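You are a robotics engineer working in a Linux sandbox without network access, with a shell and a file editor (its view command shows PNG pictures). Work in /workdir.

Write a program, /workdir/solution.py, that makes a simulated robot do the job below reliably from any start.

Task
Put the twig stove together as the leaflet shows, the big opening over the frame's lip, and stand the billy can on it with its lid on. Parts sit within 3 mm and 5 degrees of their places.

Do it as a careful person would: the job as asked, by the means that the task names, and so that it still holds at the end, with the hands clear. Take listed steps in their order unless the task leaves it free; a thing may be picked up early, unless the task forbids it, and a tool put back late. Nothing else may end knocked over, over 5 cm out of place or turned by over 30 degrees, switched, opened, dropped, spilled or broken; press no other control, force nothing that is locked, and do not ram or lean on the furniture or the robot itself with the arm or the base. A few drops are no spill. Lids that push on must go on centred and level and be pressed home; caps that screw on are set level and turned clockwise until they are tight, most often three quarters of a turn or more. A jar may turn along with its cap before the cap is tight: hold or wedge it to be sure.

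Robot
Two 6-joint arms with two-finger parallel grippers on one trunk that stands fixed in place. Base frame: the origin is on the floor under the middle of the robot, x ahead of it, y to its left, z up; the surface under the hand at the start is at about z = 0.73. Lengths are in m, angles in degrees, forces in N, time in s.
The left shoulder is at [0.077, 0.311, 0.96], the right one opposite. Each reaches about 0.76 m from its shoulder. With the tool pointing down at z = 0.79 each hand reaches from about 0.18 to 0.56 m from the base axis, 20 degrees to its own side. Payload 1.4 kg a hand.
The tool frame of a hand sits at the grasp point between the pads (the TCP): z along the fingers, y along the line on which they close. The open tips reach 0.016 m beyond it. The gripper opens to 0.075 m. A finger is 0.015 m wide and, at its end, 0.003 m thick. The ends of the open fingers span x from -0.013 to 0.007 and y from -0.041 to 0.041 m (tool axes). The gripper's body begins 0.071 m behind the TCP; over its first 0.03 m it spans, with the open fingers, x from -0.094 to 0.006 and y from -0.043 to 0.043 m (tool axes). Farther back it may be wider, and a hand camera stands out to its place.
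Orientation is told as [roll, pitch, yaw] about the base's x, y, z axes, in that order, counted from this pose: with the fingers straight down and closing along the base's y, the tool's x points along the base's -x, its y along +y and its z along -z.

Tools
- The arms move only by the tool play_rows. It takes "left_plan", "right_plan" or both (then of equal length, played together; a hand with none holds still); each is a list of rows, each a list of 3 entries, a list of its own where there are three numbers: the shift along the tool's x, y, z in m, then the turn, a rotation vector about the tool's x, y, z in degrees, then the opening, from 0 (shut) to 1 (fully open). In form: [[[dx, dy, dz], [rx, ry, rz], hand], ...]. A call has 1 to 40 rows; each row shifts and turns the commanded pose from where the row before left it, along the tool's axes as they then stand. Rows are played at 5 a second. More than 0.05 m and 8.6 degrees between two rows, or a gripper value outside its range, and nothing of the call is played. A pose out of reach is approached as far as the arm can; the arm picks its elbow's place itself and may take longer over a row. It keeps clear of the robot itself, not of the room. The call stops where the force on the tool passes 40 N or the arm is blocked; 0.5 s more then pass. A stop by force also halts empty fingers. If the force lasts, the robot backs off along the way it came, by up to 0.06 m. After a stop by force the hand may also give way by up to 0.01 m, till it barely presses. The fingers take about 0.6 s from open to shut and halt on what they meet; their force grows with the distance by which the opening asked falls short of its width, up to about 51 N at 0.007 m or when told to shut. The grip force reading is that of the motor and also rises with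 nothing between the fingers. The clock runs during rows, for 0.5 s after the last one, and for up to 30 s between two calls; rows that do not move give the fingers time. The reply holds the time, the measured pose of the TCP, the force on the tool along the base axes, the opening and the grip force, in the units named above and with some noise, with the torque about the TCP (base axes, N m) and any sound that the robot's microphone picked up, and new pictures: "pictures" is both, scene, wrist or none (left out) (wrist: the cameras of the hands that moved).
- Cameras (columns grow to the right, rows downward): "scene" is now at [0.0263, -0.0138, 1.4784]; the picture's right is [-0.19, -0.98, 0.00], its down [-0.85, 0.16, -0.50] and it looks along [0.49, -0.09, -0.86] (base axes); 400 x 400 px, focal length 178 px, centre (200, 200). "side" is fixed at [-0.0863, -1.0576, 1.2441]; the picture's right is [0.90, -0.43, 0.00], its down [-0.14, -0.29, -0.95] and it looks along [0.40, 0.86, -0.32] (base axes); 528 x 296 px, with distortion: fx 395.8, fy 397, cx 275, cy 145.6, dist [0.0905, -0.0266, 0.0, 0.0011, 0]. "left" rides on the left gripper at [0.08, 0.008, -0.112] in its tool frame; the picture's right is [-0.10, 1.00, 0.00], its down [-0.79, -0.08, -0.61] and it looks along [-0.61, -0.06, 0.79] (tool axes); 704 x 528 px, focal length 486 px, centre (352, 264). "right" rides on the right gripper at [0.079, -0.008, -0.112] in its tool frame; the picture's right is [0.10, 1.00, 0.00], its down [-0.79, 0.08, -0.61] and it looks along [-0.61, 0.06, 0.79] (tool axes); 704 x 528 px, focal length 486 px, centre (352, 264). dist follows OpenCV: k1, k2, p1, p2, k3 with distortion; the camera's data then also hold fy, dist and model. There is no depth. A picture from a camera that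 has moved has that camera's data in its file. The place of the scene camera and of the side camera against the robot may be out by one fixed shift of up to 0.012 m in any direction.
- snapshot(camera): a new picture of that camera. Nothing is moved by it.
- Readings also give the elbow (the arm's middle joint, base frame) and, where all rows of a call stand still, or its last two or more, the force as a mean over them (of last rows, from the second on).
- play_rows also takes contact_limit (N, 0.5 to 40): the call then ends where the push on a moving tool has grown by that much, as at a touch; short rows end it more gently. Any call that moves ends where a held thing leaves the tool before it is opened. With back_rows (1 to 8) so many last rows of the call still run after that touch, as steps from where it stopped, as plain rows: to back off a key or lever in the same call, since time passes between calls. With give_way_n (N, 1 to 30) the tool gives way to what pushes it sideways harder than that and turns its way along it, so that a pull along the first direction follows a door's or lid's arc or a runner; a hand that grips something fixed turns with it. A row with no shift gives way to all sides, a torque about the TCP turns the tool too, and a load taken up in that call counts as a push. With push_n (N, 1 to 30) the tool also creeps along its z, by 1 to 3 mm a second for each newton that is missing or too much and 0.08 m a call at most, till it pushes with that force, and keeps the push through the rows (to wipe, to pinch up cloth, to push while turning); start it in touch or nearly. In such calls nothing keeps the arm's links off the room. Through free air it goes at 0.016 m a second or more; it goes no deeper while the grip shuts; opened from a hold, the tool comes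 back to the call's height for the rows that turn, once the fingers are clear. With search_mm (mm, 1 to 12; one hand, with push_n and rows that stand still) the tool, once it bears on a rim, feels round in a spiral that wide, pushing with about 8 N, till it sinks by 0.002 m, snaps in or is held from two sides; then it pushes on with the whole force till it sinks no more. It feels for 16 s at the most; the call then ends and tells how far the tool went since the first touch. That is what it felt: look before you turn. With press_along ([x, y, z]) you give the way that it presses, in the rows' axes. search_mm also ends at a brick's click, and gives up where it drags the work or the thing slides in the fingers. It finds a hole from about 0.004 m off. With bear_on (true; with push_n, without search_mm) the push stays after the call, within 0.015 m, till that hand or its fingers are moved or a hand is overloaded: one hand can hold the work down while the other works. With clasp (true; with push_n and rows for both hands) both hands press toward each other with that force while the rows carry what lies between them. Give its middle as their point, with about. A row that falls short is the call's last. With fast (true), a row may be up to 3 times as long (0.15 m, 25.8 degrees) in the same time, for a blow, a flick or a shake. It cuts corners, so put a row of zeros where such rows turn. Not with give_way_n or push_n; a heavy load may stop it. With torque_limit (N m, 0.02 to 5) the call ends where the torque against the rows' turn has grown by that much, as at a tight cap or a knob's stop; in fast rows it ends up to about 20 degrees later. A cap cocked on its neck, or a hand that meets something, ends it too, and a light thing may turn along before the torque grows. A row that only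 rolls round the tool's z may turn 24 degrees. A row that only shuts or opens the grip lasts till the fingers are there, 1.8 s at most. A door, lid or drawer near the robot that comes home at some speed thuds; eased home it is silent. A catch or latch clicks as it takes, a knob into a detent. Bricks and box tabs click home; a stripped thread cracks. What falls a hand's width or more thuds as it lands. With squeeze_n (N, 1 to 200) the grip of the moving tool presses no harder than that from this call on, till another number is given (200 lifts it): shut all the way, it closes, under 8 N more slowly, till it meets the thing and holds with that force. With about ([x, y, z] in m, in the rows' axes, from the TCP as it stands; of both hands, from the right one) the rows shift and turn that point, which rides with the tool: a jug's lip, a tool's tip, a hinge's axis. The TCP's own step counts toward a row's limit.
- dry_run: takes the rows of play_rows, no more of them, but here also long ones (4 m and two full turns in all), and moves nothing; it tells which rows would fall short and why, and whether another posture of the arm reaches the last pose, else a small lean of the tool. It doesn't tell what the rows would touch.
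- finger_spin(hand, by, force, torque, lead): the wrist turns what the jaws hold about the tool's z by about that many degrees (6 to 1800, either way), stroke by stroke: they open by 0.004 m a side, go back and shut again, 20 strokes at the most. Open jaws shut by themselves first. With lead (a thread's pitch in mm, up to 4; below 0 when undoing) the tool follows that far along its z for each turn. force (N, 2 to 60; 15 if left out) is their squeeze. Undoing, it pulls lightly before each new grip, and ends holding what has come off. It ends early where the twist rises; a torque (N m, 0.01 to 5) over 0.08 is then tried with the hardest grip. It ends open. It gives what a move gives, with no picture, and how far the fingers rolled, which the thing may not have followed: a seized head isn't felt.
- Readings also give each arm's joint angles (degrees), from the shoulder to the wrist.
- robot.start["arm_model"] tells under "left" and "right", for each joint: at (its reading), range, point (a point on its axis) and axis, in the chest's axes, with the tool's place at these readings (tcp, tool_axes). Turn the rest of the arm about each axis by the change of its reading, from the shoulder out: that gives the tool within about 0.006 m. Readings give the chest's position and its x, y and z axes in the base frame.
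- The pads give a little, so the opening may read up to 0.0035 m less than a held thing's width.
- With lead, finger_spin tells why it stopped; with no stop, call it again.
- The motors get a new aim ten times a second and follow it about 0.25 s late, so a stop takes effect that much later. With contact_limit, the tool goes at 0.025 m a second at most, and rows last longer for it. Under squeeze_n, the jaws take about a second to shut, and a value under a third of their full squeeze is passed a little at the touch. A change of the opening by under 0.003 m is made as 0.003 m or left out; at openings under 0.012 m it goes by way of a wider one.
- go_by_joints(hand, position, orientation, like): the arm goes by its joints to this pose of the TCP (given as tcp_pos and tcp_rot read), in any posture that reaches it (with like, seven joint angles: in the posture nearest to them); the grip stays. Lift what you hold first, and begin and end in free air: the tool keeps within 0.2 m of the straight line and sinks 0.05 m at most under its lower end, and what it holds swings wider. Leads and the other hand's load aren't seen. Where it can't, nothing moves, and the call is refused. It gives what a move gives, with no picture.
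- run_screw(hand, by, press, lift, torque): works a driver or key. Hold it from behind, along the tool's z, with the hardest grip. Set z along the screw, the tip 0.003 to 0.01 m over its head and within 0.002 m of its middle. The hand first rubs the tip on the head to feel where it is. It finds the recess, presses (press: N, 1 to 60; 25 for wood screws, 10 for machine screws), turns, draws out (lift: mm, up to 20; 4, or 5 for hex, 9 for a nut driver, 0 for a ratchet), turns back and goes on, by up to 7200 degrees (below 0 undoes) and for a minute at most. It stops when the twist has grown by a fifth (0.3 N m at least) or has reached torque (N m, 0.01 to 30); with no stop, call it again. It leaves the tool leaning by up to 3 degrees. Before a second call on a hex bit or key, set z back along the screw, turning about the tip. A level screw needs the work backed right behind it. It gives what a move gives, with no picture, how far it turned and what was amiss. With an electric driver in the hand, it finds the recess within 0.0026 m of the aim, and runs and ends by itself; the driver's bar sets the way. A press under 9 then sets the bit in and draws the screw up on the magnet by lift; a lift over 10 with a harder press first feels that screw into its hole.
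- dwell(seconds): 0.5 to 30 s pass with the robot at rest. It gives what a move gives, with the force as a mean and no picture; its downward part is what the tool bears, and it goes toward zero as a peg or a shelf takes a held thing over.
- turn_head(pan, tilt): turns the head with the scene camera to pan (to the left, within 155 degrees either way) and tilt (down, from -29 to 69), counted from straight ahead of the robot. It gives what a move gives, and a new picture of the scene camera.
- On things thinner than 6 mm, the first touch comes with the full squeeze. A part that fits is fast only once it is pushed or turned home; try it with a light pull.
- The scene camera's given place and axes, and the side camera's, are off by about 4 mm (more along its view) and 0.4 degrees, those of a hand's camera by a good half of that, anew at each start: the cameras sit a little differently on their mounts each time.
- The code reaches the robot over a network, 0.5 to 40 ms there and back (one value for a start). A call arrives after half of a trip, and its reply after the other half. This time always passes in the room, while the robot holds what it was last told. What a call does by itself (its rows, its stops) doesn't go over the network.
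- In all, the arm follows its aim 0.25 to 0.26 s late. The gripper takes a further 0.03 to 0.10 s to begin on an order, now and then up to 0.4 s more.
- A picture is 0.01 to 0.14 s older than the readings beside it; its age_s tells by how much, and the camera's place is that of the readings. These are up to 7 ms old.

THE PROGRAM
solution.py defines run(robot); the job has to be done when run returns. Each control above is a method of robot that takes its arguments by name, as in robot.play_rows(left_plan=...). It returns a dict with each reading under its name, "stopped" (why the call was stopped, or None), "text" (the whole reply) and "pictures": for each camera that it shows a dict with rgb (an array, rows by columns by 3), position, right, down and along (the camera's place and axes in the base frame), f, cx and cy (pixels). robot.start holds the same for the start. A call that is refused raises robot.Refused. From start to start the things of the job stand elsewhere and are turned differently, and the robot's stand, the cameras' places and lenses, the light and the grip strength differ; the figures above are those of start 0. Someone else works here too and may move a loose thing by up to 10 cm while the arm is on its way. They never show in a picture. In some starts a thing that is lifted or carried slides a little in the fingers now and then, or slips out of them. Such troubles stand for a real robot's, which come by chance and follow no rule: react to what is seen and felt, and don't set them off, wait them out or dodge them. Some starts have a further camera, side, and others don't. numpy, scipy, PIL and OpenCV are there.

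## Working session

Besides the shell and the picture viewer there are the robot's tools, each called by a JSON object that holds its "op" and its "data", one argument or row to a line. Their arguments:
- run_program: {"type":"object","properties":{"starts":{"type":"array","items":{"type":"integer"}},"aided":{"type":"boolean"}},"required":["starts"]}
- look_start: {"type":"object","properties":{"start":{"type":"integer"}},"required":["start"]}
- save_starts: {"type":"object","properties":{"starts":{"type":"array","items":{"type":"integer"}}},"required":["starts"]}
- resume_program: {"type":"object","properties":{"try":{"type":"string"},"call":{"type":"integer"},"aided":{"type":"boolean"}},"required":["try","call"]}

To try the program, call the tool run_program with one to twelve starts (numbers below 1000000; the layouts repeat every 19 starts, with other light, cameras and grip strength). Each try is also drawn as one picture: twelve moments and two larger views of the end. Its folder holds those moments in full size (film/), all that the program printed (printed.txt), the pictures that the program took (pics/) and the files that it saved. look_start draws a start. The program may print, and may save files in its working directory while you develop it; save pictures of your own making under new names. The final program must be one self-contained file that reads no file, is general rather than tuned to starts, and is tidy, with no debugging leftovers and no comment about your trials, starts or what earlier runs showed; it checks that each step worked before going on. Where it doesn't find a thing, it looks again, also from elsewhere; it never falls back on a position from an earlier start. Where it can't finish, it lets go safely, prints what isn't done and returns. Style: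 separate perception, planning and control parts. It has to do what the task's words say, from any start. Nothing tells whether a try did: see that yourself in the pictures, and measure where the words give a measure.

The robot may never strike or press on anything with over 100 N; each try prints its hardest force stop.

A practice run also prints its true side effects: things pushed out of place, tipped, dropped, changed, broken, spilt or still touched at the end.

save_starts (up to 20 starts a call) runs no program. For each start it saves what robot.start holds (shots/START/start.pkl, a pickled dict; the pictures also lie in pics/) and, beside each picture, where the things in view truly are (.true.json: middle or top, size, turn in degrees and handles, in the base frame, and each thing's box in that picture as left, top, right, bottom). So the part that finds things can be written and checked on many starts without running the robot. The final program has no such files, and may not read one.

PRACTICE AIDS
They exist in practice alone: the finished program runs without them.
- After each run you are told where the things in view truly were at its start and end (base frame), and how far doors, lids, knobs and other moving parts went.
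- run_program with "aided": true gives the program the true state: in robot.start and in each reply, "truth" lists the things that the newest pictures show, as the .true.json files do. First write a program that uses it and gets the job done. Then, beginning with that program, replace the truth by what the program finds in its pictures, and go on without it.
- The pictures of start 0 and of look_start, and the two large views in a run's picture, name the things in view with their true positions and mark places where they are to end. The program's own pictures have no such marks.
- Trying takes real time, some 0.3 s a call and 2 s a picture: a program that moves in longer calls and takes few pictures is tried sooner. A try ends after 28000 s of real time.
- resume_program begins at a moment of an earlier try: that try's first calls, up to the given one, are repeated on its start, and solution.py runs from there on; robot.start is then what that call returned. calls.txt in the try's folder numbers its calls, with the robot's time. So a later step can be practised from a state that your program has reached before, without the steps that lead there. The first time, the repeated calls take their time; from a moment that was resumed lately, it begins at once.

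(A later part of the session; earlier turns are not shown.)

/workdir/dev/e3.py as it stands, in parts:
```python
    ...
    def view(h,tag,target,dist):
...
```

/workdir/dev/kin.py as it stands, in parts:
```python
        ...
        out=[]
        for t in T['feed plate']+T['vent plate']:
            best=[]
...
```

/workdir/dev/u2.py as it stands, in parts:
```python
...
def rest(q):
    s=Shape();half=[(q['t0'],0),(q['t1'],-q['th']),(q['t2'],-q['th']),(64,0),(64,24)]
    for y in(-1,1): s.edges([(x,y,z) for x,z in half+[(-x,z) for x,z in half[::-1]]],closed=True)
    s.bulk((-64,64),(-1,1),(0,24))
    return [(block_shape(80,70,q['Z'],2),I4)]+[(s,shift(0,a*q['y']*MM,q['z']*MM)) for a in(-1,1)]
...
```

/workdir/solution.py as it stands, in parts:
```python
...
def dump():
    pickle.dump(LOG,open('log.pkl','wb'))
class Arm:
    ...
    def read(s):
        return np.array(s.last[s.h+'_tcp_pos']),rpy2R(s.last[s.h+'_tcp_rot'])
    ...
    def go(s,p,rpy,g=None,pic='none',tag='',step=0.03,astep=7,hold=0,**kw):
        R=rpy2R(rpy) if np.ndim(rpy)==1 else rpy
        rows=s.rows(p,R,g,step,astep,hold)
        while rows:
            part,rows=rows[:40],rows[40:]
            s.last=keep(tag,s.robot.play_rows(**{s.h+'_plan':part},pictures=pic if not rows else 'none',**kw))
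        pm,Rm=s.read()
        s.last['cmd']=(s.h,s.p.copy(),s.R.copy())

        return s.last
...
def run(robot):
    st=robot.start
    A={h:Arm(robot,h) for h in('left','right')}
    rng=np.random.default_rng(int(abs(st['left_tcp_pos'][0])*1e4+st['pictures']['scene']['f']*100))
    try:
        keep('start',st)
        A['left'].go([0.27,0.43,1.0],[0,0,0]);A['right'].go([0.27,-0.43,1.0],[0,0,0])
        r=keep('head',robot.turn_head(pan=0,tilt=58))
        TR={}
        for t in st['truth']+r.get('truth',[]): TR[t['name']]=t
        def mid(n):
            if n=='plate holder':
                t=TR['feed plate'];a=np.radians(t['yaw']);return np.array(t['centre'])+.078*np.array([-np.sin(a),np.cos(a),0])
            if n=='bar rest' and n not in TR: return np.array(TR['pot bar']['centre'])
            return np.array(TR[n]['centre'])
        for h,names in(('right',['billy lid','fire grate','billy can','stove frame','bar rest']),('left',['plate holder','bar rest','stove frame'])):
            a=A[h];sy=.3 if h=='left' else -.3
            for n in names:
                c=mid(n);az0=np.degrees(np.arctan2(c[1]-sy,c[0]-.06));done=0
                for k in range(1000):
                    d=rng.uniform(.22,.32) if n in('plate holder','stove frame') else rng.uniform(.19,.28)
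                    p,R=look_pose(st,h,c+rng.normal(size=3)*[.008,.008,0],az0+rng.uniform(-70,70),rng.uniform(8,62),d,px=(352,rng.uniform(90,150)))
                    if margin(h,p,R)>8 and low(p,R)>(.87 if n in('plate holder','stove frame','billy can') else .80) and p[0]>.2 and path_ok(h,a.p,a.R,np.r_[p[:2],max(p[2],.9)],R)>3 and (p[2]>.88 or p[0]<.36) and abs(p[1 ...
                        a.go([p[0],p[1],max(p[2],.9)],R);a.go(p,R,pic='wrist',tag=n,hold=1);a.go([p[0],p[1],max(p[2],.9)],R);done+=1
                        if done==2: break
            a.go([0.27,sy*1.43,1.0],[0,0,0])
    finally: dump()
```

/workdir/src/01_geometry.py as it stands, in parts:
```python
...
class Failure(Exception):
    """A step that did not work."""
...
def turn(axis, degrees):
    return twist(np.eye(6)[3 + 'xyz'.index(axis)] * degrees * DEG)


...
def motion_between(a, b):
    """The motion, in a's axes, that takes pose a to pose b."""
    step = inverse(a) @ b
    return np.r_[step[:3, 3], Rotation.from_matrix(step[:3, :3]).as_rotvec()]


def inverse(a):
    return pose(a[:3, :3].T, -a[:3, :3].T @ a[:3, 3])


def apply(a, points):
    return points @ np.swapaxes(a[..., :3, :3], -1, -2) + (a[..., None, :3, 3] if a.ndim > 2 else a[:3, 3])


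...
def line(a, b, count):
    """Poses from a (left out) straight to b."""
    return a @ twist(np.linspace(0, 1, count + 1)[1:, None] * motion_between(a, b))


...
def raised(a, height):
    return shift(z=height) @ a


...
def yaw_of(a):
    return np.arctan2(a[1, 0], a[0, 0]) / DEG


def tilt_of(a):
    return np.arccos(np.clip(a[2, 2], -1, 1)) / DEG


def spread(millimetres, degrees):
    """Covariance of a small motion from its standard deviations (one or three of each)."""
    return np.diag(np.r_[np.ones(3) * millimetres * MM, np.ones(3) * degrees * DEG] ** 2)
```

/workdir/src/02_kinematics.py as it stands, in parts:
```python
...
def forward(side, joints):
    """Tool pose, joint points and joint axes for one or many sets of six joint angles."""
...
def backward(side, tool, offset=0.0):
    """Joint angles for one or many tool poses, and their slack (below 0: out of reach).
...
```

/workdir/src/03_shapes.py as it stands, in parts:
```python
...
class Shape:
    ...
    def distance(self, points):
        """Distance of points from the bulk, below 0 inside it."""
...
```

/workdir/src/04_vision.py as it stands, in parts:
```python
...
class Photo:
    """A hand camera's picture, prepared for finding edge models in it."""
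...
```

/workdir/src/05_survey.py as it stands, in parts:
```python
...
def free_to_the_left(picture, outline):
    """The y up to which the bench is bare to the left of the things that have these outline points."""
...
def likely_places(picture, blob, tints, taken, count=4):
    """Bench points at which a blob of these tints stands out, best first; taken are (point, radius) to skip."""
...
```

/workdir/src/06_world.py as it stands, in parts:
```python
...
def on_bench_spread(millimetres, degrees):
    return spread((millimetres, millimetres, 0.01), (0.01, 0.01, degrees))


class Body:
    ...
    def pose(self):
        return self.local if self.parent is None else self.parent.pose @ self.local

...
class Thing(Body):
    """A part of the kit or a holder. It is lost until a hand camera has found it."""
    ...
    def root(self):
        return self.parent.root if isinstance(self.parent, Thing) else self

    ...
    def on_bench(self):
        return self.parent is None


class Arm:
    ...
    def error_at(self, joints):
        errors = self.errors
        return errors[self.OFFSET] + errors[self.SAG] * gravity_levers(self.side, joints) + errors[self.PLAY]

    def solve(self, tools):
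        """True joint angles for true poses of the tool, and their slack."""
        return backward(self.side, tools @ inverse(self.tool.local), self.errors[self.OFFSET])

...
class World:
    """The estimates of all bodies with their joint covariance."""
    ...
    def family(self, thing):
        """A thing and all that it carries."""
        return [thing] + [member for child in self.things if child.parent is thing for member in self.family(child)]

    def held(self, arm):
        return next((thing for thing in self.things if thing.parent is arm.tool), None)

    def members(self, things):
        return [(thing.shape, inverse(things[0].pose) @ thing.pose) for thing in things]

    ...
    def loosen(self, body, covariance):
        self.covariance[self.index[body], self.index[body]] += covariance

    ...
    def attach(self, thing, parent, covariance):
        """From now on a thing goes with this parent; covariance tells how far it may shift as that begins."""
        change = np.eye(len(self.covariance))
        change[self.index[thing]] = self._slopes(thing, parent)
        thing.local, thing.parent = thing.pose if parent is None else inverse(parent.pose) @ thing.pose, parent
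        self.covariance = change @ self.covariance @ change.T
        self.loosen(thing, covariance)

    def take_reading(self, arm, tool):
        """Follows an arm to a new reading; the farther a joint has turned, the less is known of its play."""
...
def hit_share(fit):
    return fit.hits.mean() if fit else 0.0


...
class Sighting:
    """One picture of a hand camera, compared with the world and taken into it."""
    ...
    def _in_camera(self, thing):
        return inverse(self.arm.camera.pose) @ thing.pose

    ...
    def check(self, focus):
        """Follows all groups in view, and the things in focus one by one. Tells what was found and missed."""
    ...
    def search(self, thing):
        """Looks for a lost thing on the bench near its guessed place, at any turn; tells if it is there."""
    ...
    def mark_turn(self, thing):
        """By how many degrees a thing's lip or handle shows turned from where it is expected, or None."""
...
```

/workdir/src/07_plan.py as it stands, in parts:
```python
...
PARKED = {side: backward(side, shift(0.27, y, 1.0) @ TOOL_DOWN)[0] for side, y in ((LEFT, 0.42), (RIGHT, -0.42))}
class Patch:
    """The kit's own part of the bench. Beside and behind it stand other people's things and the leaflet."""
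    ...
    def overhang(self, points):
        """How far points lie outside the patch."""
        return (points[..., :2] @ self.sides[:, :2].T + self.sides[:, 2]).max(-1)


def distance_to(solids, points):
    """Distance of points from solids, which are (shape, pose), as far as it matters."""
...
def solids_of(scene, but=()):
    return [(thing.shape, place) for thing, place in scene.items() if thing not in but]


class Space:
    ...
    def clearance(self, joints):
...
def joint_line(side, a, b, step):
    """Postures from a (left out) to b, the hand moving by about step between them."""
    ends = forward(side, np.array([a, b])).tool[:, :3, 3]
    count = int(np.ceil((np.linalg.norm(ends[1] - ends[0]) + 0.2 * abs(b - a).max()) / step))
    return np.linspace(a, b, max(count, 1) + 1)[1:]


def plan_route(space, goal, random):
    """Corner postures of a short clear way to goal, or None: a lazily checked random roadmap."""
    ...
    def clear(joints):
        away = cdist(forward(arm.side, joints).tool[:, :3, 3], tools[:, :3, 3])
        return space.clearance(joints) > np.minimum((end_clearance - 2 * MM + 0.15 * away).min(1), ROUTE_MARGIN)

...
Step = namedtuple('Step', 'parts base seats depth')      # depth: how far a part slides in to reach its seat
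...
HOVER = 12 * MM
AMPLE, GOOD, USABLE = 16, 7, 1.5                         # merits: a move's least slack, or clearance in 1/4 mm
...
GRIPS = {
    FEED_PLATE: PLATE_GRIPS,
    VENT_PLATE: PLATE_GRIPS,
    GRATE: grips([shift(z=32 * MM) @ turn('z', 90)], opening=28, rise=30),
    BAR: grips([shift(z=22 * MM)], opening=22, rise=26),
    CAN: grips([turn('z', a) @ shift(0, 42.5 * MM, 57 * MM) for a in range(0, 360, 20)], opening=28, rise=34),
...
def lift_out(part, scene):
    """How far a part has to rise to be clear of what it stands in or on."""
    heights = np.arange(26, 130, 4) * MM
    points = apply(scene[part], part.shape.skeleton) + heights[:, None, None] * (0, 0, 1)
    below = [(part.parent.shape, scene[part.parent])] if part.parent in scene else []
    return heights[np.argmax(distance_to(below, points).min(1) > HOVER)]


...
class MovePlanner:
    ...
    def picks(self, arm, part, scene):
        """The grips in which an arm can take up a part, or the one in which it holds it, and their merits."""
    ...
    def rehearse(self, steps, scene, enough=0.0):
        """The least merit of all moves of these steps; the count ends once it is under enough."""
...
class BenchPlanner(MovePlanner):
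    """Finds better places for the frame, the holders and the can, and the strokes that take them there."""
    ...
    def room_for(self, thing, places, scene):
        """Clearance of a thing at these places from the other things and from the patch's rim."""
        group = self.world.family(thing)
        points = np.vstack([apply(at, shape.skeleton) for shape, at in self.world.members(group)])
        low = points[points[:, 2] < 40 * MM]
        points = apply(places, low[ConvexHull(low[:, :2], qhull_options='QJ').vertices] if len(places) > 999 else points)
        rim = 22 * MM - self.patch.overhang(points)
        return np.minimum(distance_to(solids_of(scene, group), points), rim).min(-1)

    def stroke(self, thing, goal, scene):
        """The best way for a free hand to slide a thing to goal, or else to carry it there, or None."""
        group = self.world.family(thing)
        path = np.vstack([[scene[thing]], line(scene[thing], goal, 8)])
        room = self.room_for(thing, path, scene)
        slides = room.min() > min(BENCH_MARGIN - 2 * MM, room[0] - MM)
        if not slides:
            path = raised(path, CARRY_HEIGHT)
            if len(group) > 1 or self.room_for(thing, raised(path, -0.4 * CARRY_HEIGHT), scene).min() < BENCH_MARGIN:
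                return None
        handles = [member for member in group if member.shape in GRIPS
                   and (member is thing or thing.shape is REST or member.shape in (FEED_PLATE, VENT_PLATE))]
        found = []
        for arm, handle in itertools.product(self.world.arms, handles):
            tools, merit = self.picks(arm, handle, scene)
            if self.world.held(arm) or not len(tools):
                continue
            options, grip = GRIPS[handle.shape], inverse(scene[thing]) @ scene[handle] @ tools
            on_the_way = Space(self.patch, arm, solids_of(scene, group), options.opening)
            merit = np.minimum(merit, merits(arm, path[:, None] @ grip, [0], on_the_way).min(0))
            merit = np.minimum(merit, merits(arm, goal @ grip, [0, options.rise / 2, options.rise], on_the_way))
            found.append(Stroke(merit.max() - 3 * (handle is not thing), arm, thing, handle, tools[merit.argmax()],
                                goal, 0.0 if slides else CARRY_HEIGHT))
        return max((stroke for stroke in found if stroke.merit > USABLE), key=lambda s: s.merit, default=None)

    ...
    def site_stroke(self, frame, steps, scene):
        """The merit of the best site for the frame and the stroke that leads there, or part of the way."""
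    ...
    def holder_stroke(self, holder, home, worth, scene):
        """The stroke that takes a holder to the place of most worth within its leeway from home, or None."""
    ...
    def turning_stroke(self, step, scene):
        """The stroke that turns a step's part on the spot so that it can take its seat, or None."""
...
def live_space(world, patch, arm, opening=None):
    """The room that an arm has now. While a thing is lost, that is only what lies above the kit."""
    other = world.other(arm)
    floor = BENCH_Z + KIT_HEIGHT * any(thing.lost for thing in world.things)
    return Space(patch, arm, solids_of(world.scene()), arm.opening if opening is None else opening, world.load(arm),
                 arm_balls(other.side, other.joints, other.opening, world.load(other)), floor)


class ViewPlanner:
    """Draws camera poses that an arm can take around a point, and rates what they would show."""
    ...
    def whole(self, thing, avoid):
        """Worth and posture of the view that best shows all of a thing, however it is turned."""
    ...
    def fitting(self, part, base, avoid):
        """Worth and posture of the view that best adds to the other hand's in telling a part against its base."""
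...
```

```bash
cd /workdir; python3 - <<'E'
p='src/07_plan.py';s=open(p).read()
i=s.index("        group = self.world.family(thing)\n        points = np.vstack([apply(at, shape.skeleton) for shape, at in self.world.members(group)])\n        low");j=s.index("    def stroke(")
s=s[:i]+'''        group = self.world.family(thing)
        others = solids_of(scene, group)
        points = np.vstack([apply(at, shape.skeleton) for shape, at in self.world.members(group)])
        points = apply(places, points[points[:, 2] < 22 * MM])
        room = np.minimum(distance_to(others, points), 22 * MM - self.patch.overhang(points)).min(-1)
        middles = apply(np.linalg.inv(places), np.array([place[:3, 3] for _, place in others]) + (0, 0, 10 * MM))
        return np.minimum(room, thing.shape.distance(middles).min(-1))

'''+s[j:]
open(p,'w').write(s)
E
cat > src/08_control.py <<'E'


# ======================================================================================================
# Control
# ======================================================================================================

BRISK, STEADY, GENTLE = 36 * MM, 22 * MM, 7 * MM         # way per row
ROWS_PER_CALL = 40
MISS_WEIGHTS = np.array([1, 1, 0.35, 0.03, 0.03, 0.05])


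def reading(reply, side):
    rotation = Rotation.from_euler('xyz', reply[side + '_tcp_rot'], degrees=True).as_matrix()
    return pose(rotation, reply[side + '_tcp_pos']) @ TOOL_DOWN


def miss(actual, wanted):
    """How far an upright part is off its pose, with most weight on where its foot is sideways."""
    return np.linalg.norm(motion_between(wanted, actual) * MISS_WEIGHTS)


class Drive:
    """Moves one arm. Its joints stop short of their command by their friction, so it aims that much beyond."""
    FRICTION = np.array([0.2, 0.6, 0.4, 0.3, 0.3, 0.27]) * DEG

    def __init__(self, robot, world, arm):
        self.robot, self.world, self.arm = robot, world, arm
        self.command = forward(arm.side, arm.read).tool
        self.pulling = np.zeros(6)                       # share of each joint's friction taken up, -1 to 1
        self.droop = np.zeros(6)                         # the rest of the lag in free air

    def _play(self, rows, **options):
        for first in range(0, len(rows), ROWS_PER_CALL):
            plan = [[row[:3].tolist(), (row[3:] / DEG).tolist(), float(self.arm.opening)]
                    for row in rows[first:first + ROWS_PER_CALL]]
            reply = self.robot.play_rows(**{self.arm.side + '_plan': plan}, **options)
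            for arm in self.world.arms:
                self.world.take_reading(arm, reading(reply, arm.side))
            if reply['stopped']:
                self.command, self.pulling = reading(reply, self.arm.side), np.zeros(6)
                raise Failure(f'the {self.arm.side} arm stopped: {reply["stopped"]}')
        return reply

    def follow(self, path, pace, touching=False):
        """Goes through these postures (true joint angles) and comes to rest."""
        arm, rows, path = self.arm, [], np.array(path)
        before, commanded, pulling = arm.read, backward(arm.side, self.command)[0], self.pulling
        aims = path - arm.error_at(path)
        for aim, step in zip(aims, np.diff(np.vstack([before, aims]), axis=0)):
            pulling = pulling + (np.sign(step) - pulling) * np.minimum(abs(step) / (0.08 * DEG), 1)
            joints = np.clip(aim + self.droop + self.FRICTION * pulling, JOINT_LOW, JOINT_HIGH)
            target = forward(arm.side, joints).tool
            motion = motion_between(self.command, target)
            count = int(max(np.linalg.norm(motion[:3]) / (1.3 * pace), np.linalg.norm(motion[3:]) / (8 * DEG))) + 1
            for place in line(self.command, target, count):
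                rows.append(motion_between(self.command, place))
                self.command = place
        self._play(rows + [np.zeros(6)] * 2)
        if len(path) == 1:
            moved = arm.read - before
            stuck = np.clip(self.pulling + (joints - commanded - moved) / self.FRICTION, -1, 1)
            pulling = np.where(abs(moved) > 0.1 * DEG, np.sign(moved), stuck)
        self.pulling = pulling
        if not touching:
            self.droop = np.clip(joints - arm.read - self.FRICTION * pulling, -4 * DEG, 4 * DEG)

    def travel(self, corners, pace):
        """Goes along a route, with a short rest at each corner so as not to cut it."""
        path, last = [], self.arm.joints
        for corner in corners:
            path += [*joint_line(self.arm.side, last, corner, pace), corner]
            last = corner
        self.follow(path, pace)

    def glide(self, goal, pace=GENTLE, touching=False):
        """Takes the tool straight to goal."""
        tool = self.arm.tool.pose
        joints, slack = self.arm.solve(line(tool, goal, int(gap(tool, goal) / pace) + 1))
        if slack[-1] < -3:
            raise Failure(f'the {self.arm.side} arm does not reach that far')
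        self.follow(joints, pace, touching)

    def settle(self, goal, body, tolerance, tries=5):
        """Brings a body that goes with the tool to goal, going by the readings; tells how far off it stays."""
        for _ in range(tries):
            if miss(body.pose, goal) < tolerance:
                break
            self.glide(goal @ inverse(body.pose) @ self.arm.tool.pose)
        return miss(body.pose, goal)

    def set_fingers(self, opening):
        """Opens or shuts the fingers and tells their width."""
        self.arm.opening = opening
        return self._play([np.zeros(6)] * 4)[self.arm.side + '_grip_width']

    def picture(self):
        return self.robot.snapshot(camera=self.arm.side)['pictures'][self.arm.side]
E
cat > src/09_job.py <<'E'


# ======================================================================================================
# The job
# ======================================================================================================

PLACE_TOLERANCE, TURN_TOLERANCE = 2.3 * MM, 3.5 * DEG
GRASP_SHIFT, RELEASE_SHIFT = spread(1.5, 2), spread(1.2, 1.2)


class Kit:
    """The things of the job and the leaflet's steps."""

    def __init__(self):
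        self.frame = frame = Thing('frame', FRAME, Blob(IRON, 0.012, 0.062))
        self.lid = lid = Thing('lid', LID, Blob(GREEN, 0.008, 0.045))
        self.can = can = Thing('billy can', CAN, Blob(GREEN, 0.012, 0.042))
        self.rack = rack = Thing('plate holder', RACK, Blob(TAN, 0.04, 0.08))
        self.rest = rest = Thing('bar rest', REST, Blob(TAN, 0.016, 0.04))
        grate = Thing('grate', GRATE, Blob(RUST, 0.017, 0.05))
        sheet = Blob(TAN, 0.002, 0.05)
        feed = Thing('feed plate', FEED_PLATE, sheet, rack, RACK_SLOTS[0])
        vents = [Thing('vent plate', VENT_PLATE, sheet, rack, slot) for slot in RACK_SLOTS[1:]]
        bars = [Thing('pot bar', BAR, Blob(IRON, 0.002, 0.03), rest, slot) for slot in REST_SLOTS]
        self.things = [frame, lid, can, rack, rest, grate, feed, *vents, *bars]
        self.steps = [Step([grate], frame, [GRATE_SEAT], 88 * MM), Step(vents, frame, VENT_SEATS, 88 * MM),
                      Step([feed], frame, [FEED_SEAT], 88 * MM), Step(bars, frame, BAR_SEATS, 14 * MM),
                      Step([can], frame, [CAN_SEAT], 0.0), Step([lid], can, [LID_SEAT], 5 * MM)]


def seat_error(part, base, seat):
    """The small motion from a seat to the part, in the nearest of the part's equal turns."""
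    local = inverse(base.pose @ seat) @ part.pose
    period = 360 / part.shape.symmetry if part.shape.symmetry else 1e-6
    return motion_between(np.eye(4), local @ turn('z', -period * round(yaw_of(local) / period)))


def is_seated(part, base, seat):
    error = seat_error(part, base, seat)
    return np.linalg.norm(error[:3]) < PLACE_TOLERANCE and np.linalg.norm(error[3:]) < TURN_TOLERANCE


class Builder:
    """Builds the stove, looking before and after each move."""

    def __init__(self, robot):
        self.robot, self.kit, self.random = robot, Kit(), np.random.default_rng(0)
        arms = [Arm(side, reading(robot.start, side), robot.start['pictures'][side]) for side in (LEFT, RIGHT)]
        self.world = World(arms, self.kit.things)
        self.drives = {arm: Drive(robot, self.world, arm) for arm in arms}
        self.patch = self.planner = None
        self.homes, self.seats, self.missed = {}, {}, set()

    # ---- getting about ------------------------------------------------------------------------------

    def space(self, arm, opening=None):
        return live_space(self.world, self.patch, arm, opening)

    def travel(self, arm, goal, opening=None):
        """Takes an arm to a posture by a clear route; the other one makes way if it has to."""
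        other = self.world.other(arm)
        for make_way in (False, True):
            if make_way:
                self.park(other)
            space = self.space(arm, max(arm.opening, opening or 0))
            if make_way or not self.near_other(arm, goal):
                route = plan_route(space, goal, self.random)
                if route is not None:
                    arm.opening = arm.opening if opening is None else opening
                    return self.drives[arm].travel(route, STEADY if self.world.held(arm) else BRISK)
        raise Failure(f'there is no clear way for the {arm.side} arm')

    def near_other(self, arm, joints):
        space = self.space(arm)
        space.solids = []
        apart = space.clearance(joints)
        space.other_arm = None
        return (apart < np.minimum(space.clearance(joints), 40 * MM)).any()

    def park(self, arm):
        if abs(arm.joints - PARKED[arm.side]).max() > 6 * DEG:
            route = plan_route(self.space(arm), PARKED[arm.side], self.random)
            if route is None:
                raise Failure(f'there is no clear way back for the {arm.side} arm')
            self.drives[arm].travel(route, STEADY if self.world.held(arm) else BRISK)

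    def hover(self, arm, tool, heights, opening=None):
        """Takes the tool to the first of these heights over a pose, with room for going to the others."""
        joints = arm.solve(np.array([raised(tool, height) for height in heights]))[0]
        if self.near_other(arm, joints):
            self.park(self.world.other(arm))
        self.travel(arm, joints[0], opening)

    # ---- looking ------------------------------------------------------------------------------------

    def sighting(self, arm):
        return Sighting(self.world, arm, self.drives[arm].picture())

    def look(self, arms, focus):
        """Takes in a picture from each of these hands; tells for the things in view if they are there."""
        found = {}
        for arm in arms:
            for thing, there in self.sighting(arm).check(focus).items():
                found[thing] = found.get(thing) or there
        self.missed = {thing for thing in self.missed if not found.get(thing)}
        self.missed |= {thing for thing, there in found.items() if thing.on_bench and not there}
        return found

    def expect(self, arms, focus):
        """Looks, and fails if one of the things in focus is not about where it should be."""
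        found = self.look(arms, focus)
        for thing in focus:
            if not found.get(thing, found.get(thing.root, True)):
                raise Failure(f'the {thing.name} is not where it was')
        return found

    def overview(self):
        for arm in self.world.arms:
            self.park(arm)
        return self.robot.turn_head(pan=0, tilt=58)['pictures']['scene']

    def guess(self, thing, picture, taken):
        tints = [member.blob.tint for member in self.world.family(thing)]
        self.world.put(thing, None, on_bench(*likely_places(picture, thing.blob, tints, taken, 1)[0], 0), UNKNOWN_PLACE)

    def view_whole(self, thing, eyes):
        """Takes the free hand that can best see a thing, from somewhere new, to its view."""
        views = [(*ViewPlanner(self.world, self.space(arm, 1.0), self.random).whole(thing, eyes), arm)
                 for arm in self.world.arms if not self.world.held(arm)]
        _, joints, arm = max(views, key=lambda view: view[0])
        if joints is None:
            raise Failure(f'no hand can look at the {thing.name}')
        self.travel(arm, joints, 1.0)
        eyes.append(arm.camera.pose[:3, 3])
        return arm

    def confirm(self, thing):
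        """Whether the hand cameras find a lost thing near its guessed place, and which way it is turned."""
        eyes, placed, agreeing = [], False, 0
        for attempt in range(7):
            sighting = self.sighting(self.view_whole(thing, eyes))
            placed = sighting.follow(self.world.family(thing)) if placed else sighting.search(thing)
            if not placed and attempt > 0:
                return False
            angle = sighting.mark_turn(thing) if placed and thing.shape.mark else None
            if angle is not None:
                agreeing = agreeing + 1 if abs(angle) < 6 else 1
                self.world.put(thing, None, thing.pose @ turn('z', angle), spread((2, 2, 0.5), (0.15, 0.15, 2)))
            if placed and (agreeing > 1 or not thing.shape.mark):
                thing.lost = False
                sighting.check(self.world.family(thing))
                return True
        return False

    def find(self, thing, guessed=False):
        """Finds a thing on the bench: the head camera tells where to look, the hand cameras make sure."""
        failed = []
        for attempt in range(6):
            if attempt or not guessed:
                picture = self.overview()
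                others = [(other.pose[:2, 3], 1.2 * other.blob.radius) for other in self.world.things
                          if other.on_bench and other is not thing and other not in self.missed]
                self.guess(thing, picture, others + failed[1:])
            thing.lost, place = True, thing.pose[:2, 3]
            if self.confirm(thing):
                self.missed.discard(thing)
                return
            failed.append((place, 30 * MM))
        raise Failure(f'the {thing.name} is nowhere to be seen')

    def survey(self):
        """Finds the whole kit and marks off its patch of the bench."""
        for arm in self.world.arms:
            self.drives[arm].travel([PARKED[arm.side]], BRISK)
        picture, taken = self.overview(), []
        loose = [thing for thing in self.world.things if thing.on_bench]
        for thing in loose:
            self.guess(thing, picture, taken)
            taken.append((thing.pose[:2, 3], 1.5 * thing.blob.radius))
        circle = np.column_stack([np.cos(np.arange(16) * np.pi / 8), np.sin(np.arange(16) * np.pi / 8)])
        self.patch = Patch([place + 0.8 * radius * circle for place, radius in taken])
        for thing in loose:
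            self.find(thing, guessed=True)
        self.homes = {thing: thing.pose for thing in loose}
        first = {}
        for thing, (place, _) in zip(loose, taken):
            moved = place - thing.pose[:2, 3]
            outline = np.vstack([apply(member.pose, member.shape.skeleton) for member in self.world.family(thing)])
            first[thing] = outline + np.r_[moved, 0] * (np.linalg.norm(moved) > 45 * MM)
        bare_to = free_to_the_left(picture, np.vstack(list(first.values())))
        self.patch = Patch([outline[:, :2] for outline in first.values()], bare_to)
        self.planner = BenchPlanner(self.world, self.patch)

    # ---- handling -----------------------------------------------------------------------------------

    def grasp(self, arm, part, grip):
        """Shuts the fingers on a part, having looked at it from just above."""
        drive, options = self.drives[arm], GRIPS[part.shape]
        self.hover(arm, part.pose @ grip, [options.rise, 0], options.opening)
        for _ in range(4):
            drive.settle(raised(part.pose @ grip, options.rise), arm.tool, 1.5 * MM)
            self.expect([arm], [part])
            if miss(arm.tool.pose, raised(part.pose @ grip, options.rise)) < 3 * MM:
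                break
        drive.glide(part.pose @ grip, touching=True)
        if gap(arm.tool.pose, part.pose @ grip) > 8 * MM or drive.settle(part.pose @ grip, arm.tool, 0.7 * MM, 3) > 3 * MM:
            drive.glide(raised(arm.tool.pose, options.rise), touching=True)
            raise Failure(f'the fingers did not get round the {part.name}')
        drive.set_fingers(0.0)

    def let_go(self, arm, part, grip):
        options = GRIPS[part.shape]
        self.drives[arm].set_fingers(options.opening)
        self.drives[arm].glide(raised(arm.tool.pose, options.rise))

    def pick(self, arm, part, grip):
        """Takes up a part and makes sure that it came along."""
        lift, below = lift_out(part, self.world.scene()), part.root
        self.grasp(arm, part, grip)
        self.world.attach(part, arm.tool, GRASP_SHIFT)
        if below is not part:
            self.world.loosen(below, on_bench_spread(1, 0.7))
        self.drives[arm].glide(raised(arm.tool.pose, lift))
        self.expect([arm], [part])

    def watch(self, helper, part, base, eyes=()):
        """Takes the free hand to where it sees a part and its base well."""
        joints = ViewPlanner(self.world, self.space(helper, 1.0), self.random).fitting(part, base, eyes)[1]
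        if joints is not None:
            self.travel(helper, joints, 1.0)

    def align(self, arm, part, base, seat, height, tolerance):
        """Brings a held part to a height over its seat, as both hand cameras see it."""
        for _ in range(4):
            self.drives[arm].settle(raised(base.pose @ seat, height), part, 0.6 * tolerance)
            self.world.loosen(part, spread(0.15, 0.15))
            self.expect(self.world.arms, [base, part])
            if miss(part.pose, raised(base.pose @ seat, height)) < tolerance:
                break

    def lower(self, arm, part, base, seat, height):
        """Lowers a held part to a height over its seat; tells whether it got there."""
        goal = raised(base.pose @ seat, height)
        self.drives[arm].glide(goal @ inverse(part.local), touching=True)
        self.world.loosen(part, spread(0.3, 0.3))
        self.world.loosen(base.root, on_bench_spread(0.3, 0.2))
        self.expect(self.world.arms, [base, part])
        return seat_error(part, base, seat)[2] - max(height, 0)

    def place(self, arm, part, step, seat):
        """Puts a held part in its seat and lets go."""
        base, depth, drive = step.base, step.depth, self.drives[arm]
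        self.hover(arm, base.pose @ seat @ inverse(part.local), [depth + HOVER, 0])
        self.watch(self.world.other(arm), part, base)
        self.align(arm, part, base, seat, depth + HOVER, 1.5 * MM)
        for attempt in range(5):
            self.align(arm, part, base, seat, depth + 4 * MM, 0.7 * MM)
            if self.lower(arm, part, base, seat, max(depth - 14 * MM, -2 * MM)) < min(7 * MM, max(depth / 2, 1.5 * MM)):
                break
        else:
            raise Failure(f'the {part.name} does not go in')
        if depth > 20 * MM:
            self.lower(arm, part, base, seat, 5 * MM)
            drive.settle(raised(base.pose @ seat, 3 * MM), part, 0.6 * MM, 2)
            for press in (3 * MM, 12 * MM, 25 * MM):
                if self.lower(arm, part, base, seat, -press) < 1 * MM:
                    break
        self.world.attach(part, base, RELEASE_SHIFT)
        self.let_go(arm, part, None)
        self.expect(self.world.arms, [base, part])

    def shift_thing(self, stroke):
        """Slides or carries a thing to another place on the bench and sees where it came to stand."""
        arm, thing, drive = stroke.arm, stroke.thing, self.drives[stroke.arm]
        end = stroke.goal @ inverse(thing.pose) @ stroke.handle.pose @ stroke.grip
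        if self.near_other(arm, arm.solve(end[None])[0]):
            self.park(self.world.other(arm))
        self.grasp(arm, stroke.handle, stroke.grip)
        self.world.attach(thing, arm.tool, GRASP_SHIFT)
        in_hand = inverse(thing.local)
        if stroke.lift:
            drive.settle(raised(thing.pose, stroke.lift), thing, 5 * MM, 3)
        path = raised(line(thing.pose, raised(stroke.goal, stroke.lift), int(gap(thing.pose, stroke.goal) / GENTLE) + 1), 0)
        drive.follow(arm.solve(path @ in_hand)[0], GENTLE, touching=True)
        for _ in range(3):
            if miss(thing.pose, stroke.goal) > 2 * MM:
                drive.glide(stroke.goal @ in_hand)
        place = thing.pose
        self.world.put(thing, None, on_bench(*place[:2, 3], yaw_of(place)), spread((4, 4, 0.5), (0.15, 0.15, 4)))
        drive.droop = np.clip(drive.droop, -0.3 * DEG, 0.3 * DEG)
        drive.glide(arm.tool.pose, touching=True)
        self.let_go(arm, stroke.handle, stroke.grip)
        self.expect([self.view_whole(thing, [])], self.world.family(thing))

    # ---- the steps ----------------------------------------------------------------------------------

    def open_steps(self):
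        """What is left of each step."""
        steps = [step._replace(parts=[part for part in step.parts if part not in self.seats],
                               seats=[seat for seat in step.seats
                                      if not any(seat is self.seats.get(part) for part in step.parts)])
                 for step in self.kit.steps]
        return [step for step in steps if step.parts]

    def needed_stroke(self, steps):
        """The shift of a thing on the bench that the arms need to reach what is left, if they need one."""
        planner, kit, scene = self.planner, self.kit, self.world.scene()
        untouched = not self.seats and not any(self.world.held(arm) for arm in self.world.arms)
        now = planner.rehearse(steps if untouched else steps[:1], scene)
        if now >= (GOOD if untouched else USABLE):
            return None

        def pickable(imagined):
            return min((max(planner.picks(arm, plate, imagined)[1].max(initial=0) for arm in self.world.arms)
                        for plate in self.world.family(kit.rack)[1:]), default=AMPLE)

        if pickable(scene) < GOOD + 3:
            stroke = planner.holder_stroke(kit.rack, self.homes[kit.rack], pickable, scene)
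            if stroke:
                return stroke
        merit, stroke = planner.site_stroke(kit.frame, steps, scene)
        return stroke if merit > now + 1.5 else None

    def advance(self):
        """Does the next thing that the job needs."""
        while self.missed:
            self.find(next(iter(self.missed)))
        steps = self.open_steps()
        stroke = self.needed_stroke(steps)
        if stroke:
            return self.shift_thing(stroke)
        step, scene = steps[0], self.world.scene()
        moves = self.planner.moves(step, scene)
        move = max(moves, key=lambda m: (m.part not in scene, (step.base.pose @ m.seat)[:2, 3] @ (1, 1)))
        if move.merit < GOOD and move.part is self.kit.can and move.part in scene:
            stroke = self.planner.turning_stroke(step, scene)
            if stroke:
                return self.shift_thing(stroke)
        if move.merit < 0:
            raise Failure(f'no arm can take the {move.part.name} to its place')
        if move.part in scene:
            self.pick(move.arm, move.part, move.grip)
            return None
        self.place(move.arm, move.part, step, move.seat)
        seat = min(step.seats, key=lambda seat: np.linalg.norm(seat[:3, 3] - move.seat[:3, 3]))
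        if not is_seated(move.part, step.base, seat):
            raise Failure(f'the {move.part.name} is not seated')
        self.seats[move.part] = seat

    def build(self):
        self.survey()
        failures = 0
        for _ in range(60):
            if not self.open_steps() or failures > 5:
                break
            try:
                self.advance()
            except Failure as failure:
                failures += 1
                print(f'Trying again: {failure}.')
        for arm in self.world.arms:
            self.park(arm)


def run(robot):
    Builder(robot).build()
E
cat > dev/hook.py <<'E'


# ---- development hook (not part of the final program) ----
import pickle, time, traceback
np.set_printoptions(suppress=True, precision=1, linewidth=200)
LOG = []; T0 = time.time(); DEPTH = [0]; TRUTH = [None]; MOVES = []; NPIC = [0]
def say(*a): print('%4.0f' % (time.time() - T0), ' ' * DEPTH[0], *a, flush=True)
def show(x):
    if isinstance(x, Thing): return x.name
    if isinstance(x, Arm): return x.side
    if isinstance(x, Stroke): return f'{x.thing.name} by {x.arm.side}/{x.handle.name} m{x.merit:.0f} d{(x.goal - x.thing.pose)[:2, 3] / MM} r{yaw_of(inverse(x.thing.pose) @ x.goal):.0f} lift {x.lift}'
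    if isinstance(x, float): return '%.1f' % (x * 1000)
    if isinstance(x, np.ndarray) and x.shape == (4, 4): return 'tilt%.0f' % (180 - tilt_of(x)) if x[2, 2] < 0 else 'at%s' % (x[:3, 3] / MM).round()
    return ''
def traced(cls, name, after=None):
    f = getattr(cls, name)
    def g(self, *a, **k):
        say(name, *[show(x) for x in a]); DEPTH[0] += 1
        try:
            r = f(self, *a, **k)
            if after: after(self, r, *a)
            return r
        finally: DEPTH[0] -= 1
    setattr(cls, name, g)
def err(self, r, arm, part, base, seat, *a):
    e = seat_error(part, base, seat); say('= err', e[:3] / MM, e[3:] / DEG)
for n in ('find', 'pick', 'shift_thing', 'grasp'): traced(Builder, n)
traced(Builder, 'place', lambda s, r, arm, part, step, seat: err(s, r, arm, part, step.base, seat))
for n in ('align', 'lower'): traced(Builder, n, err)
_si = Sighting.__init__
def si(self, world, arm, picture):
    _si(self, world, arm, picture); NPIC[0] += 1
    self.rec = dict(n=NPIC[0], side=arm.side, pic={**picture, 'rgb': cv2.imencode('.jpg', picture['rgb'], [1, 93])[1]}, opening=arm.opening, mount=arm.mount, fits=[], truth=TRUTH[0], t=time.time() - T0); LOG.append(self.rec); keep(self)
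def keep(self):
    w = self.world
    self.rec.update(cam=self.arm.camera.pose, poses=[(t.name, t.pose, t.root.lost) for t in w.things], joints=[a.joints for a in w.arms], errors=[a.errors for a in w.arms], tools=[a.tool.pose for a in w.arms])
Sighting.__init__ = si
_m = Photo.match; LAST = []
def m(self, members, guesses, cov, blocked):
    r = _m(self, members, guesses, cov, blocked); LAST.append(r); return r
Photo.match = m
def spied(name):
    f = getattr(Sighting, name)
    def g(self, x):
        LAST.clear(); t = x[0] if isinstance(x, list) else x; was = self._in_camera(t); r = f(self, x); keep(self)
        if LAST:
            d = motion_between(was, self._in_camera(t))
            self.rec['fits'].append(f"{t.name.split()[-1]}{'*' if isinstance(x, list) and len(x) > 1 else ''}:" + '/'.join('%.2f' % hit_share(q) for q in LAST) + f"n{LAST[0].count if LAST[0] else 0}" + (f' d{np.linalg.norm(d[:3]) / MM:.1f},{np.linalg.norm(d[3:]) / DEG:.1f}' if r is True else f' {r}'))
            if name != 'follow': say('#%d' % self.rec['n'], self.arm.side[0], name, self.rec['fits'][-1])
        return r
    setattr(Sighting, name, g)
for n in ('follow', 'search', 'mark_turn'): spied(n)
_c = Sighting.check
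def c(self, focus):
    r = _c(self, focus); say('#%d' % self.rec['n'], self.arm.side[0], ' | '.join(self.rec['fits'])); return r
Sighting.check = c
_s = Drive.settle
def s(self, goal, body, tol, tries=5):
    n = len(MOVES); r = _s(self, goal, body, tol, tries)
    if len(MOVES) > n: say('settle', len(MOVES) - n, 'moves -> %.1f' % (r / MM))
    return r
Drive.settle = s
_f = Drive.follow
def f(self, path, pace, touching=False):
    b = dict(side=self.arm.side, q0=self.arm.read, c0=backward(self.arm.side, self.command)[0], aim=path[-1] - self.arm.error_at(path[-1]), n=len(path), touching=touching, p0=self.pulling, d0=self.droop, held=bool(self.world.held(self.arm)))
    _f(self, path, pace, touching); MOVES.append(dict(b, q1=self.arm.read, c1=backward(self.arm.side, self.command)[0], pic=NPIC[0], reply=REPLY[0]))
Drive.follow = f
REPLY = [None]
class Spy:
    def __init__(self, robot): self.r = robot; self.start = robot.start; self.Refused = robot.Refused
    def __getattr__(self, n):
        def g(**k):
            r = getattr(self.r, n)(**k)
            if r.get('truth'): TRUTH[0] = r['truth']
            if n == 'play_rows': REPLY[0] = {a: b for a, b in r.items() if a not in ('pictures', 'truth', 'text')}
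            if n == 'turn_head': LOG.append(dict(head=r['pictures']['scene']))
            if r.get('stopped') or 'sound' in r.get('text', '') or 'heard' in r.get('text', ''): say('!!', r.get('stopped'), [l for l in r['text'].split('\n') if 'sound' in l or 'heard' in l])
            return r
        return g
_run = run
def run(robot):
    try: _run(Spy(robot))
    except Exception: say(traceback.format_exc())
    finally: say('end'); pickle.dump((LOG, MOVES), open('log.pkl', 'wb'))
E
cat > build.sh <<'E'
#!/bin/sh
cd /workdir; cat src/0*.py > solution.py; [ "$1" = final ] || cat dev/hook.py >> solution.py; python3 -c "import ast;ast.parse(open('solution.py').read())"
E
chmod +x build.sh; ./build.sh; python3 -c "import solution"
```

```text
(no output)
```

{"op": "run_program", "data": {
  "starts": [8],
  "aided": true
}}

```text
start 8: the program ran to its end; ended at 725 s after 443 calls; force stops 0; side effects: st plate3 is still touched; picture: runs/011_start8/film.png
truly, at the start (base frame, m): stove frame middle [0.493, 0.111, 0.78], turned -88.0 degrees; fire grate middle [0.361, -0.056, 0.749], turned -21.0 degrees; feed plate middle [0.371, 0.32, 0.786], turned -101.0 degrees; vent plate middle [0.421, 0.311, 0.786], turned -101.0 degrees; vent plate middle [0.47, 0.302, 0.786], turned -101.0 degrees; vent plate middle [0.519, 0.292, 0.786], turned -101.0 degrees; pot bar middle [0.323, 0.147, 0.747], turned -107.0 degrees; pot bar middle [0.363, 0.134, 0.747], turned -107.0 degrees; billy can middle [0.496, -0.14, 0.764], turned 80.0 degrees; billy lid middle [0.359, -0.212, 0.745], turned 77.0 degrees; plate holder middle [0.447, 0.306, 0.741], turned -101.0 degrees; bar rest middle [0.343, 0.14, 0.738], turned -107.0 degrees; drier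 end middle [0.542, 0.492, 0.828], turned -90.0 degrees; flower head middle [0.307, 0.51, 0.738], turned -95.0 degrees; flower head middle [0.37, 0.51, 0.738], turned -86.0 degrees; flower head middle [0.433, 0.51, 0.738], turned 93.0 degrees
truly, at the end (base frame, m): stove frame middle [0.494, 0.006, 0.78], turned 1.0 degrees; fire grate middle [0.494, 0.023, 0.761], turned 180.0 degrees; feed plate middle [0.376, 0.336, 0.786], turned -107.0 degrees; vent plate middle [0.424, 0.321, 0.786], turned -107.0 degrees; vent plate middle [0.471, 0.305, 0.786], turned -107.0 degrees; vent plate middle [0.274, 0.41, 0.952], turned 178.0 degrees; pot bar middle [0.323, 0.147, 0.747], turned -107.0 degrees; pot bar middle [0.363, 0.134, 0.747], turned -107.0 degrees; billy can middle [0.496, -0.14, 0.764], turned 80.0 degrees; billy lid middle [0.359, -0.212, 0.745], turned 77.0 degrees; flower head middle [0.307, 0.51, 0.738], turned -95.0 degrees; flower head middle [0.433, 0.51, 0.738], turned 93.0 degrees; plate holder middle [0.45, 0.312, 0.741], turned -107.0 degrees; drier end middle [0.542, 0.492, 0.828], turned -90.0 degrees; drier end middle [0.542, 0.548, 0.828], turned 90.0 degrees; end holder middle [0.542, 0.52, 0.743], turned -90.0 degrees
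892    = err [-0.9  2.2  9.7] [ 1.4  0.1 -0.3]
 897   settle 2 moves -> 0.7
 897   lower left vent plate frame at[ 0. 52. 12.] -3.0
 902    #127 l frame*:0.91n744 d0.3,0.0 | lid:0.96n88 d0.8,0.0 | can:0.92n240 d0.2,0.0 | frame:0.95n241 d0.2,0.1
 906    #128 r frame*:0.82n1219 d0.1,0.0 | plate:0.84n71 d0.8,0.6 | holder*:0.66n335 d0.2,0.0 | frame:0.93n529 d0.1,0.0
 906    = err [-2.   1.3  4.2] [-0.1  0.2 -0.4]
 906   lower left vent plate frame at[ 0. 52. 12.] -12.0
 913    #129 l frame*:0.90n728 d0.1,0.0 | lid:0.97n85 d0.7,0.1 | can:0.92n250 d0.4,0.1 | frame:0.95n230 d0.1,0.1
 917    #130 r frame*:0.83n1220 d0.1,0.0 | plate:0.87n96 d2.7,1.8 | holder*:0.67n335 d0.3,0.0 | frame:0.93n550 d0.2,0.0
 917    = err [-2.1 -1.2  4.6] [-1.7  0.2 -0.4]
 917   lower left vent plate frame at[ 0. 52. 12.] -25.0
 925    #131 l frame*:0.90n690 d0.2,0.0 | lid:0.98n85 d0.8,0.1 | can:0.88n263 d0.2,0.1 | frame:0.95n224 d0.1,0.1
 929    #132 r frame*:0.85n1227 d0.1,0.0 | plate:0.81n97 d0.9,1.0 | holder*:0.69n331 d0.2,0.0 | frame:0.93n548 d0.2,0.0
 929    = err [-3.8 -0.4  5.4] [-1.3  0.6 -0.4]
 937   #133 l frame*:0.87n317 d0.5,0.1 | lid:0.88n91 d0.2,0.0 | can:0.89n202 d0.7,0.2 | frame:0.95n254 d0.4,0.1 | plate:0.79n34 d1.9,3.5
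 939   #134 r frame*:0.80n1389 d0.1,0.0 | holder*:0.68n331 d0.3,0.0 | frame:0.91n587 d0.1,0.0 | plate:0.73n86 d5.7,1.8
 939   = err [-6.  -0.5  0.2] [-0.3  2.1 -2.8]
Trying again: the vent plate is not seated.
 939  pick left vent plate tilt43
 939   grasp left vent plate tilt43
 942    settle 1 moves -> 1.2
 943    #135 l frame*:0.85n449 d1.3,0.1 | lid:0.82n120 d0.6,0.1 | can:0.82n244 d0.4,0.1 | plate:0.68n99 d9.0,1.7
 946    settle 2 moves -> 0.8
 947    #136 l frame*:0.72n530 d0.8,0.1 | lid:0.80n121 d1.7,0.1 | can:0.71n237 d0.4,0.1 | plate:0.59/0.78n116 d1.8,1.4
Trying again: the left arm does not reach that far.
 952  place left vent plate  at[52. -0. 12.]
 987   align left vent plate frame at[52. -0. 12.] 100.0 1.5
 994    !! stopped in row 11 (left hand): the arm was blocked; the commanded pose is now the measured one []
Trying again: the left arm stopped: stopped in row 11 (left hand): the arm was blocked; the commanded pose is now the measured one.
 994  place left vent plate  at[52. -0. 12.]
1032   align left vent plate frame at[52. -0. 12.] 100.0 1.5
1054    settle 4 moves -> 0.9
1055    #137 l plate:0.60/0.60n58 d5.1,3.1
1057    #138 r frame*:0.27/0.28n898 False | plate:0.89n164 d12.8,9.7
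Trying again: the frame is not where it was.
1076  end
```

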